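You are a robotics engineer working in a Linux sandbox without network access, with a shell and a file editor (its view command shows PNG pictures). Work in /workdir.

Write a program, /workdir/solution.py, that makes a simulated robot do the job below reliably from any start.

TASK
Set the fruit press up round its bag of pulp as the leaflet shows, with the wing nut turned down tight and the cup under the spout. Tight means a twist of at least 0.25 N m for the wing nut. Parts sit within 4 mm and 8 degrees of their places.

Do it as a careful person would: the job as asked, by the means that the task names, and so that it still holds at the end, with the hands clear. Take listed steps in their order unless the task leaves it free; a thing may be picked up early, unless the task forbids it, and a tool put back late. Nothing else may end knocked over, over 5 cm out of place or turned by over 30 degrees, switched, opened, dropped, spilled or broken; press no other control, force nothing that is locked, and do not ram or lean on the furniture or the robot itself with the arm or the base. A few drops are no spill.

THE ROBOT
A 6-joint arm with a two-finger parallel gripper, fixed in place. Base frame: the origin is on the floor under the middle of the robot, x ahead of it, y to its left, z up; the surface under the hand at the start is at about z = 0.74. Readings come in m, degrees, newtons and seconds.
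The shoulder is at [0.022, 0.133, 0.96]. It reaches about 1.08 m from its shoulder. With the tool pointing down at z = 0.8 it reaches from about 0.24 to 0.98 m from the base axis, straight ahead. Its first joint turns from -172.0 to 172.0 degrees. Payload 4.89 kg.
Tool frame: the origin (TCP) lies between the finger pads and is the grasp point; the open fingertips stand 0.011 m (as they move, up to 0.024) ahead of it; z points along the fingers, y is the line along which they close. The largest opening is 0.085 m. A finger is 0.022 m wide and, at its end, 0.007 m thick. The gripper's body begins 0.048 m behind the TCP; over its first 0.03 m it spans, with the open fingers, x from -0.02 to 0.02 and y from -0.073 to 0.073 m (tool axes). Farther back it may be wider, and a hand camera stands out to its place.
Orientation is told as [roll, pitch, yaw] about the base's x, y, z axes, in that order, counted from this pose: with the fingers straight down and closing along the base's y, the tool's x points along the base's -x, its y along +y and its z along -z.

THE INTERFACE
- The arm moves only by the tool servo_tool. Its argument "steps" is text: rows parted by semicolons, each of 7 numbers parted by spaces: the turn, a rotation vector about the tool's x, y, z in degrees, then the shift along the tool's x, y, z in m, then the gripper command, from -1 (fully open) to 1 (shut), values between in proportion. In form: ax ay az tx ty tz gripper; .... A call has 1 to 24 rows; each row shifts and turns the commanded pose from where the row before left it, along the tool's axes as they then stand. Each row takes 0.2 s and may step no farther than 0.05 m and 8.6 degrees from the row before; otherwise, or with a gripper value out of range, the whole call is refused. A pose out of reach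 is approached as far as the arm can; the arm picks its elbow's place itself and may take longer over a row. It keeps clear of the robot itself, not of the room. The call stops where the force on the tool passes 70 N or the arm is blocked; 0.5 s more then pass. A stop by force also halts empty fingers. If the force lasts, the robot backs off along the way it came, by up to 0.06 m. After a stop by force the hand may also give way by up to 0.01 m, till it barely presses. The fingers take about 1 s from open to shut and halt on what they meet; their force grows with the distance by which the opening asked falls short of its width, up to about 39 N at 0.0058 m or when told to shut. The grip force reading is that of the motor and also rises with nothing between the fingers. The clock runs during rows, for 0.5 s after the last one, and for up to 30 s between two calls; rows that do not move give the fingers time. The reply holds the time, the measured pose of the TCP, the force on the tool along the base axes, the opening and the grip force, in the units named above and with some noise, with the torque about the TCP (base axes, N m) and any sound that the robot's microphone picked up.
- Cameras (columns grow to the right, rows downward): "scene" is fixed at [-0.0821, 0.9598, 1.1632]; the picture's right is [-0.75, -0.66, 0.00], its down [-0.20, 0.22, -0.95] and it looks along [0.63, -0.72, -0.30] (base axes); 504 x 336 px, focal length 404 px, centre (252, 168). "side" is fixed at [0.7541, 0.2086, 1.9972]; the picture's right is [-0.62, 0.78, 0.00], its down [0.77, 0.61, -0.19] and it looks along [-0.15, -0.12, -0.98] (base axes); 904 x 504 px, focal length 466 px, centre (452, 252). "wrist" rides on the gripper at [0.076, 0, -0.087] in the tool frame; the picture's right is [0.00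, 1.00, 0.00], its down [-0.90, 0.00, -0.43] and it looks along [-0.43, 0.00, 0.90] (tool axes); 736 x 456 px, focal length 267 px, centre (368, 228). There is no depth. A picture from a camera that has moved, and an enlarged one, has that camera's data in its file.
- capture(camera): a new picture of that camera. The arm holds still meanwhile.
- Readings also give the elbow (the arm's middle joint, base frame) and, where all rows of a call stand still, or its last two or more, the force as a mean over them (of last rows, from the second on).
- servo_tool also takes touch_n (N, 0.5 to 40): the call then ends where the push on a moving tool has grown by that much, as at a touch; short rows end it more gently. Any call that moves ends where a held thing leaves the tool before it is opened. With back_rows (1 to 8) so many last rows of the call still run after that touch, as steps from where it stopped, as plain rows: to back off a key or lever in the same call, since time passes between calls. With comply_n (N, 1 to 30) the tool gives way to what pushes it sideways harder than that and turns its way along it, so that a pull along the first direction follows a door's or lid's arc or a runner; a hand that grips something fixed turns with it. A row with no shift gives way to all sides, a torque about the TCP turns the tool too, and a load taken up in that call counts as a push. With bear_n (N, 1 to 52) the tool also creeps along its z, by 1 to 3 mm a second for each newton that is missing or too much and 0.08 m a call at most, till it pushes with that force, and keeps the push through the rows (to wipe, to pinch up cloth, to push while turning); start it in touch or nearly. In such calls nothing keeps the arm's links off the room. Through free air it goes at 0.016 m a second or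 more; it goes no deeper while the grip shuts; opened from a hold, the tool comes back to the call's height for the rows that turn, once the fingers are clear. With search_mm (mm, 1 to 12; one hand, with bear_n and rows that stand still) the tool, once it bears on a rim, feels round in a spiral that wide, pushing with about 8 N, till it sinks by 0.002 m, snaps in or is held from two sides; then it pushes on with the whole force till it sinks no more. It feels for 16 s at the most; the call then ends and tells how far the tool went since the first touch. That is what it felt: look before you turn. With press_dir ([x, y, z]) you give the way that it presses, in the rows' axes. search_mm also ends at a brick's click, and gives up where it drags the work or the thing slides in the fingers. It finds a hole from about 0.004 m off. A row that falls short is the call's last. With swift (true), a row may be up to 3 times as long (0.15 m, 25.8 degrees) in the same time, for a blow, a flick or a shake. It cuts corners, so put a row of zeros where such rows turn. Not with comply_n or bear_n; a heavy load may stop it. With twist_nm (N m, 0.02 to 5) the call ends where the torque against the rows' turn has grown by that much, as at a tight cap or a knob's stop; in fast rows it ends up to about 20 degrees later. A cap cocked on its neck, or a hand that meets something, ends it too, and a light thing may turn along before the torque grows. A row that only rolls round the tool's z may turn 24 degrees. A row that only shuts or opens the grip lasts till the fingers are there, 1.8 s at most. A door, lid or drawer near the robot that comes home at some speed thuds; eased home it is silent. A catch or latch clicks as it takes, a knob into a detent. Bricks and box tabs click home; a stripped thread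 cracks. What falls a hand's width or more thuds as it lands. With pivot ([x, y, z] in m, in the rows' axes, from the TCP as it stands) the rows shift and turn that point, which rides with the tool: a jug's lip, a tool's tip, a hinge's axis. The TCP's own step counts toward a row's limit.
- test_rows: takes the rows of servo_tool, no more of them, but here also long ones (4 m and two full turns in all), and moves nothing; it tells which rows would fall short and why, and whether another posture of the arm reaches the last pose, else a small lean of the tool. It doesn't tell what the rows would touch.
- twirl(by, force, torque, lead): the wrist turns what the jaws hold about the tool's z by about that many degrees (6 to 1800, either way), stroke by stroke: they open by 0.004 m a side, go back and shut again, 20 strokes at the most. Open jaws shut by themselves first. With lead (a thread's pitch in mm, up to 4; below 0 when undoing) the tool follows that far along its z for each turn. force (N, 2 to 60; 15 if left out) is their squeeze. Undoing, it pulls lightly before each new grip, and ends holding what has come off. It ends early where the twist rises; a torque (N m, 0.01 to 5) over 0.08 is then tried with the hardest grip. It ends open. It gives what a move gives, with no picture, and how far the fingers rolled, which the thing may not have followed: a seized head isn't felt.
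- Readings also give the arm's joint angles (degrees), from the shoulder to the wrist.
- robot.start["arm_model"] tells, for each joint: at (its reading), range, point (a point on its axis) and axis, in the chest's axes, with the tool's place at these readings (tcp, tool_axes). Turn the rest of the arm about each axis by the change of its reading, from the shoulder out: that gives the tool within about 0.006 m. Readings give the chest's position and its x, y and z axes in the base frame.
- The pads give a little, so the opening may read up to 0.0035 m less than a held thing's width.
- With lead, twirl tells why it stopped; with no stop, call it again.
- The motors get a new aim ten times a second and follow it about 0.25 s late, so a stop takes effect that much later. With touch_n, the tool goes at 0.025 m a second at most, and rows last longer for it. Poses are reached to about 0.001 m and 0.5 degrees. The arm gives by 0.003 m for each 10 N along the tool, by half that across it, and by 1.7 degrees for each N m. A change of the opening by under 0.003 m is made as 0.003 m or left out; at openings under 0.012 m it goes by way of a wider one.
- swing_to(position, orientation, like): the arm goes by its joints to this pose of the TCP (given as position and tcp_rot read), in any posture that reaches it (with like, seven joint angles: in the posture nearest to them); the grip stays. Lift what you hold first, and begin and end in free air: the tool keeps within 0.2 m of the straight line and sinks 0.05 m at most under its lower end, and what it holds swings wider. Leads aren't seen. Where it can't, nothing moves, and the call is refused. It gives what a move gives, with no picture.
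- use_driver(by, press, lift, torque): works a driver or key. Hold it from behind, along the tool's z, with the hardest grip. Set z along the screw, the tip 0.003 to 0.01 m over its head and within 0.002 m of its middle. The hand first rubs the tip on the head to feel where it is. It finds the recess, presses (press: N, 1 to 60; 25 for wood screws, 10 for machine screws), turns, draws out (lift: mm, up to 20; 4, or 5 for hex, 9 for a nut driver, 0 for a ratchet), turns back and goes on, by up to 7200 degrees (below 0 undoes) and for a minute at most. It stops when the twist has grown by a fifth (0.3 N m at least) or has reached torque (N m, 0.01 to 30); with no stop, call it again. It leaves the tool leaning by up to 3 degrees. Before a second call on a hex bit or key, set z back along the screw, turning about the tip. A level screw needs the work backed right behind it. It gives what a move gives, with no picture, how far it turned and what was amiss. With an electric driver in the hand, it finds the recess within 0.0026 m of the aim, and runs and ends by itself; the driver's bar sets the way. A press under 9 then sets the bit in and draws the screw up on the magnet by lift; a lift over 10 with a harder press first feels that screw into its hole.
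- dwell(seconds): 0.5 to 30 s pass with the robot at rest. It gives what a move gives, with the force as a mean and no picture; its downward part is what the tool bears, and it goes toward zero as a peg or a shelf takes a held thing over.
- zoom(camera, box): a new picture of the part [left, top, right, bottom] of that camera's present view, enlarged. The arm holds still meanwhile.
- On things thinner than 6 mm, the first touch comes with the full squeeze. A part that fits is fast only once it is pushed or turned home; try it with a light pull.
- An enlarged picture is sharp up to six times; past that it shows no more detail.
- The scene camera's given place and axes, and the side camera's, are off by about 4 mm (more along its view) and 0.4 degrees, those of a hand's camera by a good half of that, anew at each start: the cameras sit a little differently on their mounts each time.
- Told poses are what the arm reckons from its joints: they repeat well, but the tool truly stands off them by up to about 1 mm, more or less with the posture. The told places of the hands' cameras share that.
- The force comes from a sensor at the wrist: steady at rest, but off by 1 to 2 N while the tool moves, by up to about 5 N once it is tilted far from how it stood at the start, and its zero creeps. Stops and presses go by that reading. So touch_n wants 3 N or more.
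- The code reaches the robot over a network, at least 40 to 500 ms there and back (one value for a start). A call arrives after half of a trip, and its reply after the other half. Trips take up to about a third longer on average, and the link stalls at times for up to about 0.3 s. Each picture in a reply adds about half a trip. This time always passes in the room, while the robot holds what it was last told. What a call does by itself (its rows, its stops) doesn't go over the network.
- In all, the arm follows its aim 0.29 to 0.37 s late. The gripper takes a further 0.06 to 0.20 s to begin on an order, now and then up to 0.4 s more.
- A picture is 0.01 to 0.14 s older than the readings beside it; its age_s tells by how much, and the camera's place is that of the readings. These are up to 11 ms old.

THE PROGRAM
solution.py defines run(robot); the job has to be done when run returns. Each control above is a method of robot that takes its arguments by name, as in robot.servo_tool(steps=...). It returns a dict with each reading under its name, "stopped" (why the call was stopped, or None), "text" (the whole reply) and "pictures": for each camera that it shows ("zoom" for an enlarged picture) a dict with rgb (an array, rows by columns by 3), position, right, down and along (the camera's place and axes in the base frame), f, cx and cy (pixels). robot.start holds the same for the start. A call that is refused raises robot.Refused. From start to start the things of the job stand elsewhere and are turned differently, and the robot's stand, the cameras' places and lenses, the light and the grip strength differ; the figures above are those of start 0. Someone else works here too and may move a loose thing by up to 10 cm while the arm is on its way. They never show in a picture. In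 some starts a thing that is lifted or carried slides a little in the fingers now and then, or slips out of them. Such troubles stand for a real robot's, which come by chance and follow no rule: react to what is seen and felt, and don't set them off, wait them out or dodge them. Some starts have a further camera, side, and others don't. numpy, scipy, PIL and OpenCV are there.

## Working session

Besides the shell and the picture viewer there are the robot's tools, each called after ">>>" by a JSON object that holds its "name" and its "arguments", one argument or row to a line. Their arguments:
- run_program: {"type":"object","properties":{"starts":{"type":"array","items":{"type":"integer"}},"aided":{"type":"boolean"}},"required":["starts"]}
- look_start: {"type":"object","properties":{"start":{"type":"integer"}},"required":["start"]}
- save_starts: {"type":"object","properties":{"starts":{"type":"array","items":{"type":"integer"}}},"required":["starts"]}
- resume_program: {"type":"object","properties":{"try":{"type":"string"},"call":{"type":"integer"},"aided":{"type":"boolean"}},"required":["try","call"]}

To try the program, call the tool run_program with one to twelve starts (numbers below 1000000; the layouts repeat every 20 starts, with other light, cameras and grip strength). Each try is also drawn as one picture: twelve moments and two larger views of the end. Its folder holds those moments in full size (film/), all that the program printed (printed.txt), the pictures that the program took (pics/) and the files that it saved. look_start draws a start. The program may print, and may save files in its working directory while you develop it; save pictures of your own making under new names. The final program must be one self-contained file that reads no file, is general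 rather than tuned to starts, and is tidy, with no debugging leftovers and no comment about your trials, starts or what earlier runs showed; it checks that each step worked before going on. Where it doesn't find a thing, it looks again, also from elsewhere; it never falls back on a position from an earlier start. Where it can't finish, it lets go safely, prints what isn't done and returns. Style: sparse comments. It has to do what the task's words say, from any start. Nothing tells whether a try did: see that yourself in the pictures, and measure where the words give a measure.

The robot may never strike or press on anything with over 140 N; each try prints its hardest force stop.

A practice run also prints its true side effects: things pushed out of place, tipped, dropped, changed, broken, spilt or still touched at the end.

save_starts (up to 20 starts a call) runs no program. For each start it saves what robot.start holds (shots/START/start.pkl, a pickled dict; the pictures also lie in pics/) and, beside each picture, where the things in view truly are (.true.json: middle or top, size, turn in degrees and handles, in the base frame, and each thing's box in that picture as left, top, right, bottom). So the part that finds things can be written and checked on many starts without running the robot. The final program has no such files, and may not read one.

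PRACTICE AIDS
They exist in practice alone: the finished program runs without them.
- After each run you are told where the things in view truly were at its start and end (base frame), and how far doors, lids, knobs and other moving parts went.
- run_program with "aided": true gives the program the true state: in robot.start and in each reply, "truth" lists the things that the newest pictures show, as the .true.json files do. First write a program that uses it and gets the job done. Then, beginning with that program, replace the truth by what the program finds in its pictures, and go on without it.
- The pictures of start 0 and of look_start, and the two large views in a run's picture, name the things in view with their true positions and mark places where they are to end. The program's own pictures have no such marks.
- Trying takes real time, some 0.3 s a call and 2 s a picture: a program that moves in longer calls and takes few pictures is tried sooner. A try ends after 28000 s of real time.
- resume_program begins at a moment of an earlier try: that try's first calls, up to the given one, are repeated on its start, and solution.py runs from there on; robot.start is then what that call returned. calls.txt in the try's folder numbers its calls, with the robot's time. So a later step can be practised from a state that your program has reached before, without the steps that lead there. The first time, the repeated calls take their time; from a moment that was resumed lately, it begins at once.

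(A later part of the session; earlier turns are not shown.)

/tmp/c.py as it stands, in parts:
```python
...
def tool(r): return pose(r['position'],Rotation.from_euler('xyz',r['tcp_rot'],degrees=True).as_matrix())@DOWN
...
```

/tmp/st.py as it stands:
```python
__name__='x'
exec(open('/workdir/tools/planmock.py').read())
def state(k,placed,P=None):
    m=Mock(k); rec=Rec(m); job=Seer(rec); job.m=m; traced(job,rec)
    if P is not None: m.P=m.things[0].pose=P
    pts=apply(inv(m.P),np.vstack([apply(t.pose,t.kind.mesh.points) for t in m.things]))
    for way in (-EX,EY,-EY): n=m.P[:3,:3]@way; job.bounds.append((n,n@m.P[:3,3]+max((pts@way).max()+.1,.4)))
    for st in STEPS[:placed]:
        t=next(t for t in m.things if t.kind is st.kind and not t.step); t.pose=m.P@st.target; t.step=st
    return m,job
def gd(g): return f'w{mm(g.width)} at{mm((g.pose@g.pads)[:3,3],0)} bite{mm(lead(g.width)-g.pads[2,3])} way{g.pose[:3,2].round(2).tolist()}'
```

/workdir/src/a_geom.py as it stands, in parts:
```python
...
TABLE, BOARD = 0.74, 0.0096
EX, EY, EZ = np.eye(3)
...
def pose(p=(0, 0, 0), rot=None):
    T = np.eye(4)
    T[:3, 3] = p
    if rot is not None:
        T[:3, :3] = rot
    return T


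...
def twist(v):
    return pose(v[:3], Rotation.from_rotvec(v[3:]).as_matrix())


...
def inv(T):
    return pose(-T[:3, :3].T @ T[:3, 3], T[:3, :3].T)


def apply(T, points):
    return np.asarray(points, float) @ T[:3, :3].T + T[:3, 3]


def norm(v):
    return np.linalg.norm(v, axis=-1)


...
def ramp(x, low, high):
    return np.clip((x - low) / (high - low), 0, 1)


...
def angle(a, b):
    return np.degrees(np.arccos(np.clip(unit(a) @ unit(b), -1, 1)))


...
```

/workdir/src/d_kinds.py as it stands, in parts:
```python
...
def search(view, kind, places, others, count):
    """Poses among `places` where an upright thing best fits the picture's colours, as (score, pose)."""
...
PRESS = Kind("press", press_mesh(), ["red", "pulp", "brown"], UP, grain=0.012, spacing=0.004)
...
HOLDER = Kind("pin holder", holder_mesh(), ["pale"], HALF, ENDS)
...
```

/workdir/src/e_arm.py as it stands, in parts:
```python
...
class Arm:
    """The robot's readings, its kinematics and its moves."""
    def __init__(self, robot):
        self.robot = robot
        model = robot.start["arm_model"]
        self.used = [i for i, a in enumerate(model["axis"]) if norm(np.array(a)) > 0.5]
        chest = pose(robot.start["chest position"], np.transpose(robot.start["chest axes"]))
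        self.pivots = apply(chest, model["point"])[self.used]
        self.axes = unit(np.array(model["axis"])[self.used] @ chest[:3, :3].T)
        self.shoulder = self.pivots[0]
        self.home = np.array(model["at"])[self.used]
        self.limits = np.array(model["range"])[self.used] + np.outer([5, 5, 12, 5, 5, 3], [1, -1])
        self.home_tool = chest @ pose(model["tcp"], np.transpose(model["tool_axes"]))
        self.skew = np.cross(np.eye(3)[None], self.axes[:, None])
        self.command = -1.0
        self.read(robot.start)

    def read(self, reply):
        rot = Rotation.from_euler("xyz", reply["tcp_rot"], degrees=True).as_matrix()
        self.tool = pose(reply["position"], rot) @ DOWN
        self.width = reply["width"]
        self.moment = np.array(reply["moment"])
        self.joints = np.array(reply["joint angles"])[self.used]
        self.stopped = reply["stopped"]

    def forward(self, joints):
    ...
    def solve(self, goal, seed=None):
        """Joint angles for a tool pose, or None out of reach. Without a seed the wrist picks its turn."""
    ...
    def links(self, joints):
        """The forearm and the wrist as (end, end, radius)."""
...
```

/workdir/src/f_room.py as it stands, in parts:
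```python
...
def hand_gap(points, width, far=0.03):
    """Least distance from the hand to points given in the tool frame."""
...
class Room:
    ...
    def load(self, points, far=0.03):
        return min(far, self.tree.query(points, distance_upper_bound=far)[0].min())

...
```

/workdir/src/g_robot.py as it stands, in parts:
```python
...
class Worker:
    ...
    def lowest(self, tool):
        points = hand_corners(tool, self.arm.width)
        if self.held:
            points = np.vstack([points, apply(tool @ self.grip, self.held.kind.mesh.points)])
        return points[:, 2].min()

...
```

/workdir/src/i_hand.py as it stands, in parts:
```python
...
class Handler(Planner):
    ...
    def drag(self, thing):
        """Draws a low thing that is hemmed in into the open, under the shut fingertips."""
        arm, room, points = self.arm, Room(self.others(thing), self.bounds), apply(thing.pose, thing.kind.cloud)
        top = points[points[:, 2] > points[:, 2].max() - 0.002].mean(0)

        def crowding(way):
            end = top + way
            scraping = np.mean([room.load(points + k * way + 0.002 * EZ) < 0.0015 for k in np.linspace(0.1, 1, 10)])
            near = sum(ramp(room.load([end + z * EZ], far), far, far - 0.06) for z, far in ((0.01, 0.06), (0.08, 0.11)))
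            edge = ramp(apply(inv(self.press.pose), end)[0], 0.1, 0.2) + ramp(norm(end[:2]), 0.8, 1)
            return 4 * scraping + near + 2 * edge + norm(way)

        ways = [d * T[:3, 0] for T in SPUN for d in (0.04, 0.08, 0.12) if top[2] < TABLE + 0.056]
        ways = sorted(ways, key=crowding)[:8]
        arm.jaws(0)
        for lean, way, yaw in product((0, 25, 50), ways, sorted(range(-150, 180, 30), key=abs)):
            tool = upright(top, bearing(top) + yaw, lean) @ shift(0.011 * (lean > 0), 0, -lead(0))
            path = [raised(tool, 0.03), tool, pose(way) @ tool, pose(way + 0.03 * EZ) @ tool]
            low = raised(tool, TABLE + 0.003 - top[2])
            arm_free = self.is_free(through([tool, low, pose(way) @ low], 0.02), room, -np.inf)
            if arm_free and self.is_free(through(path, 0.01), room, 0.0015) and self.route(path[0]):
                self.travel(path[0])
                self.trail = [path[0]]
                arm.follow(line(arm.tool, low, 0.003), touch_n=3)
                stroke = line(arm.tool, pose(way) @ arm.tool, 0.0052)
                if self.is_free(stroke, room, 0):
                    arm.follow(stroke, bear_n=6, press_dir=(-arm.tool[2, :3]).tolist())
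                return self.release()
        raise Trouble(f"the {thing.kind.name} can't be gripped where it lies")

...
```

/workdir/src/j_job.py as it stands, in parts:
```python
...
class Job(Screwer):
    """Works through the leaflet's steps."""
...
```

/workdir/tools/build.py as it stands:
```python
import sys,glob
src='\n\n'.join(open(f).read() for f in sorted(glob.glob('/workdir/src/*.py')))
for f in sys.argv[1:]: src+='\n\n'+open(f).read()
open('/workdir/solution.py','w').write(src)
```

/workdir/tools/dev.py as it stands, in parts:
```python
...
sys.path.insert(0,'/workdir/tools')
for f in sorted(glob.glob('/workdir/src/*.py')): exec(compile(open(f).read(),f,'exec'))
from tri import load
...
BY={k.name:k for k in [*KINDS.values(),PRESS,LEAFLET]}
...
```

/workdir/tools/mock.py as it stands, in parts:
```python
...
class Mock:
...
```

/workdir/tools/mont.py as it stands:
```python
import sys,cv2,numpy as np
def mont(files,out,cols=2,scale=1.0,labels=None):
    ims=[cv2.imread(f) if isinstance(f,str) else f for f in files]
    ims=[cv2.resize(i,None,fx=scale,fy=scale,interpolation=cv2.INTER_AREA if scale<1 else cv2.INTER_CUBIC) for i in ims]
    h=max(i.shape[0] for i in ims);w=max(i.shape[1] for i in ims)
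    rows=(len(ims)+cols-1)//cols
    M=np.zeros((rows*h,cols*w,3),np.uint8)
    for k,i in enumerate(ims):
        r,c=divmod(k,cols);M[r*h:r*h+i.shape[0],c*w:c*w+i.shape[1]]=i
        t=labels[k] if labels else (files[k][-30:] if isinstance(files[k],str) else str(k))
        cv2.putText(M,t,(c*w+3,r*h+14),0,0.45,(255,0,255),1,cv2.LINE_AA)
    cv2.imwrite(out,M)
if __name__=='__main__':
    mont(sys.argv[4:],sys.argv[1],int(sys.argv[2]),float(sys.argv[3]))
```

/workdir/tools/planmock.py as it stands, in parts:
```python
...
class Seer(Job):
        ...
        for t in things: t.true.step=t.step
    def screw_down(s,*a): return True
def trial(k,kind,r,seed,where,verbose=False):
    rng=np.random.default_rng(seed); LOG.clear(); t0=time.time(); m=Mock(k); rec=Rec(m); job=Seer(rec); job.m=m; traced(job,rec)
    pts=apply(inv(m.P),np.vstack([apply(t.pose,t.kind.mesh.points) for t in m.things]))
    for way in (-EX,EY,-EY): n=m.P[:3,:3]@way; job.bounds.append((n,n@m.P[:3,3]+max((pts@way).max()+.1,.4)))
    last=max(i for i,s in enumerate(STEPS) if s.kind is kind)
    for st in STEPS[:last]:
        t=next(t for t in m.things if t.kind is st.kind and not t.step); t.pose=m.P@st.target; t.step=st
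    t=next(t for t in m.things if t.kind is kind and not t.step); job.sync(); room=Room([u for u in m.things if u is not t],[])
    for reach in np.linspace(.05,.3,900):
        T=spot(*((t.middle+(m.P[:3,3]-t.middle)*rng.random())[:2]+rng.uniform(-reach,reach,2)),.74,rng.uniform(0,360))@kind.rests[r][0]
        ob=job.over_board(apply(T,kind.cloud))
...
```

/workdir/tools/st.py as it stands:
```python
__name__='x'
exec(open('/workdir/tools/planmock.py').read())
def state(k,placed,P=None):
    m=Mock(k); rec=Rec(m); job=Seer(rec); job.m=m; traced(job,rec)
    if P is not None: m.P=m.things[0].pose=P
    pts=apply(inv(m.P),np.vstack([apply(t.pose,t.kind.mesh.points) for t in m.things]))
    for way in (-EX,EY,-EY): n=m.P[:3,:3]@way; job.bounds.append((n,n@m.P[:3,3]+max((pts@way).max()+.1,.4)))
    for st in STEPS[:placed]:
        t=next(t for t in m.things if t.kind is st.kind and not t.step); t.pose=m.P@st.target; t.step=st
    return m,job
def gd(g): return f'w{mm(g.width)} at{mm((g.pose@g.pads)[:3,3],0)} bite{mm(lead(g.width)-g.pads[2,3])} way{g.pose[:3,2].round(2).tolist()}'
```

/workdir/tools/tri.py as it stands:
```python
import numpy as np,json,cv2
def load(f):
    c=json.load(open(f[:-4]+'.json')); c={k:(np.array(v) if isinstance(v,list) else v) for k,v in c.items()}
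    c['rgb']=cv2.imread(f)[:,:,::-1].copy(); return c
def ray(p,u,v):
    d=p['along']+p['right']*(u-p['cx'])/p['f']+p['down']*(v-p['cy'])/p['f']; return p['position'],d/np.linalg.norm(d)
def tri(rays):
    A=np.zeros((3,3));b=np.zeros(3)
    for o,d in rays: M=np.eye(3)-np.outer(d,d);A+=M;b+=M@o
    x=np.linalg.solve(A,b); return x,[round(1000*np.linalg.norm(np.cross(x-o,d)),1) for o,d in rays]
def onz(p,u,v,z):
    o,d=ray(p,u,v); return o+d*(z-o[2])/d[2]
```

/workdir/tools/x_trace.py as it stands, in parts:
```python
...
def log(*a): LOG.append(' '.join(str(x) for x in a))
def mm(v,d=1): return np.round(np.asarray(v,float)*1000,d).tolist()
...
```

```bash
cd /workdir && export OMP_NUM_THREADS=1 && grep -v "plan none\|locate\|sight_\|TEST" runs/027_start202/log.txt | cut -c1-150 | tail -n +22 | head -40; cat > /tmp/f3.py <<'E'
exec(open('/workdir/tools/dev.py').read())
import re
def selfgap(arm,q,w=.06):
    T,piv,ax=arm.forward(q); L=arm.links(q); a,b,_=L[0]
    pts=apply(inv(T),np.linspace(a,b,40)); up=apply(inv(T),np.linspace(piv[1],piv[2],40))
    w2=min(norm(np.linspace(a,b,40)[:,None]-np.linspace(*L[4][:2],8)).min(),9)
    return round(1000*hand_gap(pts,w,.15)),round(1000*w2),round(1000*hand_gap(up,w,.2))
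bad=[];good=[]
for r in sorted(glob.glob('/workdir/runs/0[12][0-9]_*/rec.pkl')):
    run=r.split('/')[-2]
    if int(run[:3])<19: continue
    d=pickle.load(open(r,'rb'))
    class R: start=dict(d['start'])
    arm=Arm(R()); seen=0
    for i,(name,kw,rep) in enumerate(d['calls']):
        if name=='servo_tool':
            arm.read(rep)
            if angle(arm.tool[:3,2],-EZ)>40: good.append((*selfgap(arm,arm.joints),run,i+1,arm.joints[3:].tolist()))
        if name=='test_rows' and 'row' in str(rep.get('would fall short')) and seen<3:
            txt=str(rep['would fall short']); n=int(re.search(r'row (\d+)',txt).group(1)); T=arm.tool; q=arm.joints
            for row in kw['steps'].split(';')[:n]:
                v=np.array(row.split(),float); T=T@twist(np.r_[v[3:6],np.radians(v[:3])]); q=arm.solve(T,q) if q is not None else None
            why=re.search(r'\(row \d+: ([^;]*)',txt); seen+=1
            print(run,i+1,why and why.group(1)[:40],q is not None and (q.round().tolist(),selfgap(arm,q)))
for k in range(2): print(sorted(good,key=lambda g:g[k])[:4])
E
timeout 500 python3 /tmp/f3.py
```

```text
  194 pick w61.6
  ! 207 travel Trouble there is no free way
  ! 221 travel Trouble there is no free way
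  ! 235 travel Trouble there is no free way
  ! 249 travel Trouble there is no free way
  275 recover True [70,-332,13]r2+0T[-1.0,-0.0,0.0]tilt180
== 275 front plate
  275 plan SPARE w61.2 at[31.0, 0.0, 5.0] bite6.0 lean 53/72 0.1s
  280 recheck True [0.1,-0.2,0.0][0.0,-0.0,-0.8]
  283 pick w61.6
  ! 296 travel Trouble there is no free way
  304 lower -0.5
  317 review gone ['half moon plate']
  329 recover True [-3,-272,13]r0+0T[-1.0,0.0,0.0]tilt0
== 329 front plate
  329 plan w15.0 at[31.0, 15.0, 19.0] bite4.0 lean 20/20 3.6s
  334 recheck True [0.2,-0.4,0.0][0.0,0.0,0.1]
  338 pick w14.7
  348 lower 0.2
  351 misfit half m 1.1 0.6 0.87 at[-32.6, -1.1, 133.0] T[0.0,1.0,0.0]tilt0
  351 misfit half m 0.8 0.2 0.99 at[32.3, 0.8, 133.0] T[-0.0,1.0,0.0]tilt0
020_start13 580 the arm would meet the robot's body ([-107.0, -4.0, 136.0, 140.0, 76.0, -58.0], (124, 159, 200))
020_start13 581 the arm would meet the robot's body ([-107.0, -6.0, 135.0, 137.0, 76.0, -58.0], (124, 159, 200))
020_start13 582 the arm would meet the robot's body ([-107.0, -9.0, 131.0, 130.0, 76.0, -56.0], (125, 159, 200))
021_start13 335 the arm would meet the robot's body ([-109.0, 19.0, 86.0, 108.0, 86.0, 9.0], (109, 161, 200))
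021_start13 336 the arm would meet the robot's body ([-109.0, 19.0, 86.0, 108.0, 86.0, 9.0], (109, 161, 200))
021_start13 337 the arm would meet the robot's body ([-110.0, 18.0, 87.0, 107.0, 85.0, 2.0], (107, 161, 200))
021_start15 1 the arm would meet the robot's body ([-80.0, -24.0, 93.0, 81.0, 82.0, -40.0], (121, 161, 200))
021_start15 2 the arm would meet the robot's body ([-80.0, -24.0, 93.0, 81.0, 82.0, -40.0], (121, 161, 200))
021_start15 3 the arm would meet the robot's body ([-80.0, -24.0, 93.0, 81.0, 82.0, -40.0], (121, 161, 200))
023_start73 350 the arm would meet the robot's body ([-110.0, 22.0, 70.0, 93.0, 87.0, -64.0], (120, 161, 200))
023_start73 351 the arm would meet the robot's body ([-110.0, 22.0, 70.0, 93.0, 87.0, -64.0], (120, 161, 200))
023_start73 352 the arm would meet the robot's body ([-110.0, 22.0, 70.0, 93.0, 87.0, -64.0], (120, 161, 200))
023_start75 1 the arm would meet the robot's body ([-96.0, -17.0, 90.0, 84.0, 83.0, -51.0], (124, 161, 200))
023_start75 2 the arm would meet the robot's body ([-96.0, -17.0, 90.0, 84.0, 83.0, -51.0], (124, 161, 200))
023_start75 3 the arm would meet the robot's body ([-96.0, -17.0, 90.0, 84.0, 83.0, -51.0], (124, 161, 200))
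023_start78 1 the arm would meet the robot's body ([46.0, -18.0, 90.0, 83.0, 87.0, 5.0], (108, 161, 200))
023_start78 2 the arm would meet the robot's body ([46.0, -18.0, 90.0, 83.0, 87.0, 5.0], (108, 161, 200))
023_start78 3 the arm would meet the robot's body ([46.0, -18.0, 90.0, 83.0, 87.0, 5.0], (108, 161, 200))
027_start202 195 the arm would meet the robot's body ([33.0, 51.0, 76.0, 118.0, 162.0, -81.0], (55, 129, 200))
027_start202 196 the arm would meet the robot's body ([33.0, 47.0, 76.0, 115.0, 161.0, -77.0], (54, 129, 200))
027_start202 197 the arm would meet the robot's body ([33.0, 45.0, 74.0, 110.0, 162.0, -81.0], (55, 129, 200))
[(31, 132, 200, '021_start13', 138, [82.0, 151.9, -42.5]), (36, 131, 200, '021_start13', 140, [86.6, 154.9, -50.3]), (37, 134, 200, '020_start1', 142, [80.4, 147.5, -45.6]), (37, 134, 200, '020_start1', 144, [78.9, 147.2, -43.9])]
[(37, 131, 200, '021_start13', 139, [86.6, 154.9, -50.4]), (36, 131, 200, '021_start13', 140, [86.6, 154.9, -50.3]), (37, 131, 200, '021_start13', 142, [90.0, 155.6, -50.8]), (39, 131, 200, '021_start13', 144, [90.5, 155.0, -51.9])]
```

```bash
cd /workdir && export OMP_NUM_THREADS=1 && python3 - <<'E'
import pickle
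print(pickle.load(open('/workdir/shots/3/start.pkl','rb'))['arm_model']['range'])
def sub(f,old,new):
    p='/workdir/src/'+f; s=open(p).read(); assert s.count(old)==1,(f,old,s.count(old)); open(p,'w').write(s.replace(old,new))
sub('e_arm.py','np.outer([5, 5, 12, 5, 5, 3], [1, -1])','np.outer([5, 5, 12, 5, 18, 3], [1, -1])')
sub('i_hand.py','''        top = points[points[:, 2] > points[:, 2].max() - 0.002].mean(0)
''','''        height = points[:, 2].max()
        top = np.r_[points[points[:, 2] > height - 0.014, :2].mean(0), height]
''')
sub('i_hand.py','if top[2] < TABLE + 0.056]','if height < TABLE + 0.056]')
sub('i_hand.py','TABLE + 0.003 - top[2])','TABLE + 0.003 - height)')
E
(timeout 570 python3 tools/planmock.py plate:4:6 plate:2:5 > /tmp/p1.txt 2>&1 &); timeout 570 python3 tools/planmock.py plate:3:5 basket:1:4 basket:2:4 > /tmp/p2.txt 2>&1; sleep 3; cut -c1-260 /tmp/p1.txt /tmp/p2.txt
```

```text
[[-170.0, 170.0], [-95.0, 112.0], [0.0, 0.0], [2.0, 164.0], [-66.0, 273.0], [-170.0, 170.0], [-175.0, 175.0]]
# half moon plate 3 4 / 5
   True 3/0 [33.0, 180.0, 15.0] yaw21 14s SPARE w10 at[9,35,5] bite6 lean 58/72 0.3s | w15 at[31,-15,19] bite4 lean 20/20 3.7s
   False 10/1 [73.0, 183.0, 15.0] yaw4 425s 
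# basket half 1 4 / 4
   True 3/0 [115.0, -230.0, 36.0] yaw142 4s SPARE w7.8 at[9,-68,38] bite7 lean 38/53 0.4s | w10.1 at[70,0,78] bite17 lean 20/20 0.2s
# basket half 2 2 / 4
   False 3/0 [115.0, -230.0, 36.0] yaw142 21s ! the basket half can't be gripped where 
   False 4/3 [84.0, -245.0, 36.0] yaw120 13s ! the basket half can't be gripped where 
```

```bash
cd /workdir && export OMP_NUM_THREADS=1 && pkill -f planmock; sed -i 's/np.outer(\[5, 5, 12, 5, 18, 3\]/np.outer([5, 5, 12, 5, 13, 3]/' src/e_arm.py && grep -n "np.outer(\[5" src/e_arm.py && sed -i "s#glob.glob('/workdir/src/\*.py')#glob.glob(os.environ.get('SRC','/workdir/src')+'/*.py')#" tools/dev.py && cat /tmp/p1.txt | cut -c1-200
(SRC=/tmp/src_before_tidy timeout 560 python3 tools/planmock.py basket:2:10 basket:1:8 basket:3:6 > /tmp/p1.txt 2>&1 &); timeout 560 python3 tools/planmock.py basket:2:10 basket:1:8 basket:3:6 > /tmp/p2.txt 2>&1; sleep 15; echo OLD; cut -c1-110 /tmp/p1.txt; echo NEW; cut -c1-110 /tmp/p2.txt
```

```text
69:        self.limits = np.array(model["range"])[self.used] + np.outer([5, 5, 12, 5, 13, 3], [1, -1])
OLD
# basket half 2 7 / 10
   False 3/0 [115.0, -230.0, 36.0] yaw142 20s ! the basket half can't be gripped where 
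   False 4/3 [84.0, -245.0, 36.0] yaw120 13s ! the basket half can't be gripped where 
   False 6/9 [77.0, -239.0, 36.0] yaw-168 13s ! the basket half can't be gripped where 
# basket half 1 8 / 8
   True 3/0 [115.0, -230.0, 36.0] yaw142 3s SPARE w7.8 at[9,-68,38] bite7 lean 38/53 0.2s | w10.1 at[70,0,78] 
# basket half 3 6 / 6
   True 3/0 [115.0, -230.0, 44.0] yaw142 7s SPARE w10.1 at[13,69,10] bite11 lean 37/54 0.2s | SPARE w7.8 at[9,
NEW
# basket half 2 7 / 10
   False 3/0 [115.0, -230.0, 36.0] yaw142 22s ! the basket half can't be gripped where 
   False 4/3 [84.0, -245.0, 36.0] yaw120 12s ! the basket half can't be gripped where 
   False 6/9 [77.0, -239.0, 36.0] yaw-168 13s ! the basket half can't be gripped where 
# basket half 1 8 / 8
   True 3/0 [115.0, -230.0, 36.0] yaw142 3s SPARE w7.8 at[9,-68,38] bite7 lean 38/53 0.3s | w10.1 at[70,0,78] 
# basket half 3 6 / 6
   True 3/0 [115.0, -230.0, 44.0] yaw142 8s SPARE w10.1 at[13,69,10] bite11 lean 37/54 0.2s | SPARE w7.8 at[9,
```

```bash
cd /workdir && export OMP_NUM_THREADS=1 && python3 - <<'E'
def sub(f,old,new):
    p='/workdir/'+f; s=open(p).read(); assert s.count(old)==1,(f,old,s.count(old)); open(p,'w').write(s.replace(old,new))
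sub('src/i_hand.py','if height < TABLE + 0.056]','if height < TABLE + 0.08]')
sub('src/i_hand.py','''            edge = ramp(apply(inv(self.press.pose), end)[0], 0.1, 0.2) + ramp(norm(end[:2]), 0.8, 1)
            return 4 * scraping + near + 2 * edge + norm(way)
''','''            x, y, _ = apply(inv(self.press.pose), end)
            edge = ramp(x, 0.1, 0.2) + ramp(norm(end[:2]), 0.75, 1)
            return 4 * scraping + near + 2 * edge + 0.6 * ramp(np.hypot(x, y), 0.4, 0.1) + norm(way)
''')
sub('tools/planmock.py','''    def screw_down(s,*a): return True
''','''    def screw_down(s,*a): return True
    def drag(s,t):
        old=s.arm.follow; h=apply(t.pose,t.kind.cloud)[:,2].max()
        def follow(poses,**o):
            if o.get('touch_n')==3: poses=[T for T in poses if s.lowest(T)>h-.004] or poses[:1]
            if 'bear_n' in o: d=(poses[-1]-s.arm.tool)[:3,3]; t.true.pose=pose(d)@t.true.pose; log('plan DRAG',mm(apply(inv(s.press.pose),t.true.middle)[:2],0))
            return old(poses,**o)
        s.arm.follow=follow
        try: Job.drag(s,t)
        finally: s.arm.follow=old
''')
E
cat > /tmp/t.py <<'E'
exec(open('/workdir/tools/st.py').read())
for a in sys.argv[1:]:
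    name,r,i=a.split(':'); kind=next(v for nm,v in BY.items() if name in nm and v not in(HOLDER,PRESS)); i=int(i)
    print(a,*trial((7*i+3)%20,kind,int(r),i,'')[:2],flush=True)
E
(timeout 560 python3 /tmp/t.py plate:3:1 plate:4:0 > /tmp/p1.txt 2>&1 &); timeout 560 python3 /tmp/t.py basket:2:0 basket:2:3 basket:2:9 plate:4:2 plate:4:3 plate:2:0 > /tmp/p2.txt 2>&1; sleep 5; cut -c1-300 /tmp/p2.txt /tmp/p1.txt
```

```text
basket:2:0 False 3/0 [115.0, -230.0, 36.0] yaw142 129s DRAG [95,-264] | DRAG [94,-304] | DRAG [95,-264] | DRAG [94,-304] | DRAG [95,-264] | DRAG [94,-304]
basket:2:3 False 4/3 [84.0, -245.0, 36.0] yaw120 108s DRAG [104,-279] | DRAG [94,-241] | DRAG [104,-279] | DRAG [94,-241] | DRAG [104,-279] | DRAG [94,-241]
basket:2:9 False 6/9 [77.0, -239.0, 36.0] yaw-168 114s DRAG [17,-343] | DRAG [27,-382] | DRAG [47,-417] | DRAG [27,-382] | DRAG [47,-417] | DRAG [27,-382]
plate:4:2 True 17/2 [100.0, 210.0, 15.0] yaw-132 11s SPARE w10 at[50,0,5] bite2 lean 61/69 0.1s | w15 at[31,15,19] bite4 lean 20/20 4s
plate:4:3 True 4/3 [94.0, 164.0, 15.0] yaw120 9s SPARE w10 at[50,0,5] bite2 lean 67/60 0.1s | w15 at[31,21,19] bite4 lean 10/10 2.5s
plate:2:0 True 3/0 [32.0, 184.0, 13.0] yaw21 19s SPARE w61.2 at[31,-14,5] bite6 lean 60/65 0.3s | w15 at[31,15,19] bite4 lean 20/20 3.7s
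plate:3:1 True 10/1 [73.0, 183.0, 15.0] yaw4 98s DRAG [95,260] | SPARE w10 at[9,-35,5] bite6 lean 60/70 0.1s | w15 at[31,-15,19] bite4 lean 20/20 3.8s
plate:4:0 True 3/0 [30.0, 188.0, 15.0] yaw21 15s SPARE w10 at[50,0,5] bite2 lean 67/60 0.1s | w15 at[31,-15,19] bite4 lean 20/20 3.7s
```

```bash
cd /workdir && export OMP_NUM_THREADS=1 && pkill -f /tmp/t.py; python3 tools/build.py && python3 tools/lint.py && cp solution.py tools/clean_028.py && grep -c "truth\|pickle\|open(" solution.py; cat > /tmp/cm.py <<'E'
exec(open('/workdir/tools/dev.py').read()); exec(open('/workdir/tools/mock.py').read())
run(Mock(12))
E
timeout 500 python3 /tmp/cm.py
```

```text
lines 2123 >120: 0 >130: 0
blank runs []
0
The press is set up, the cup under the spout and the wing nut tight at 0.72 N m.
```

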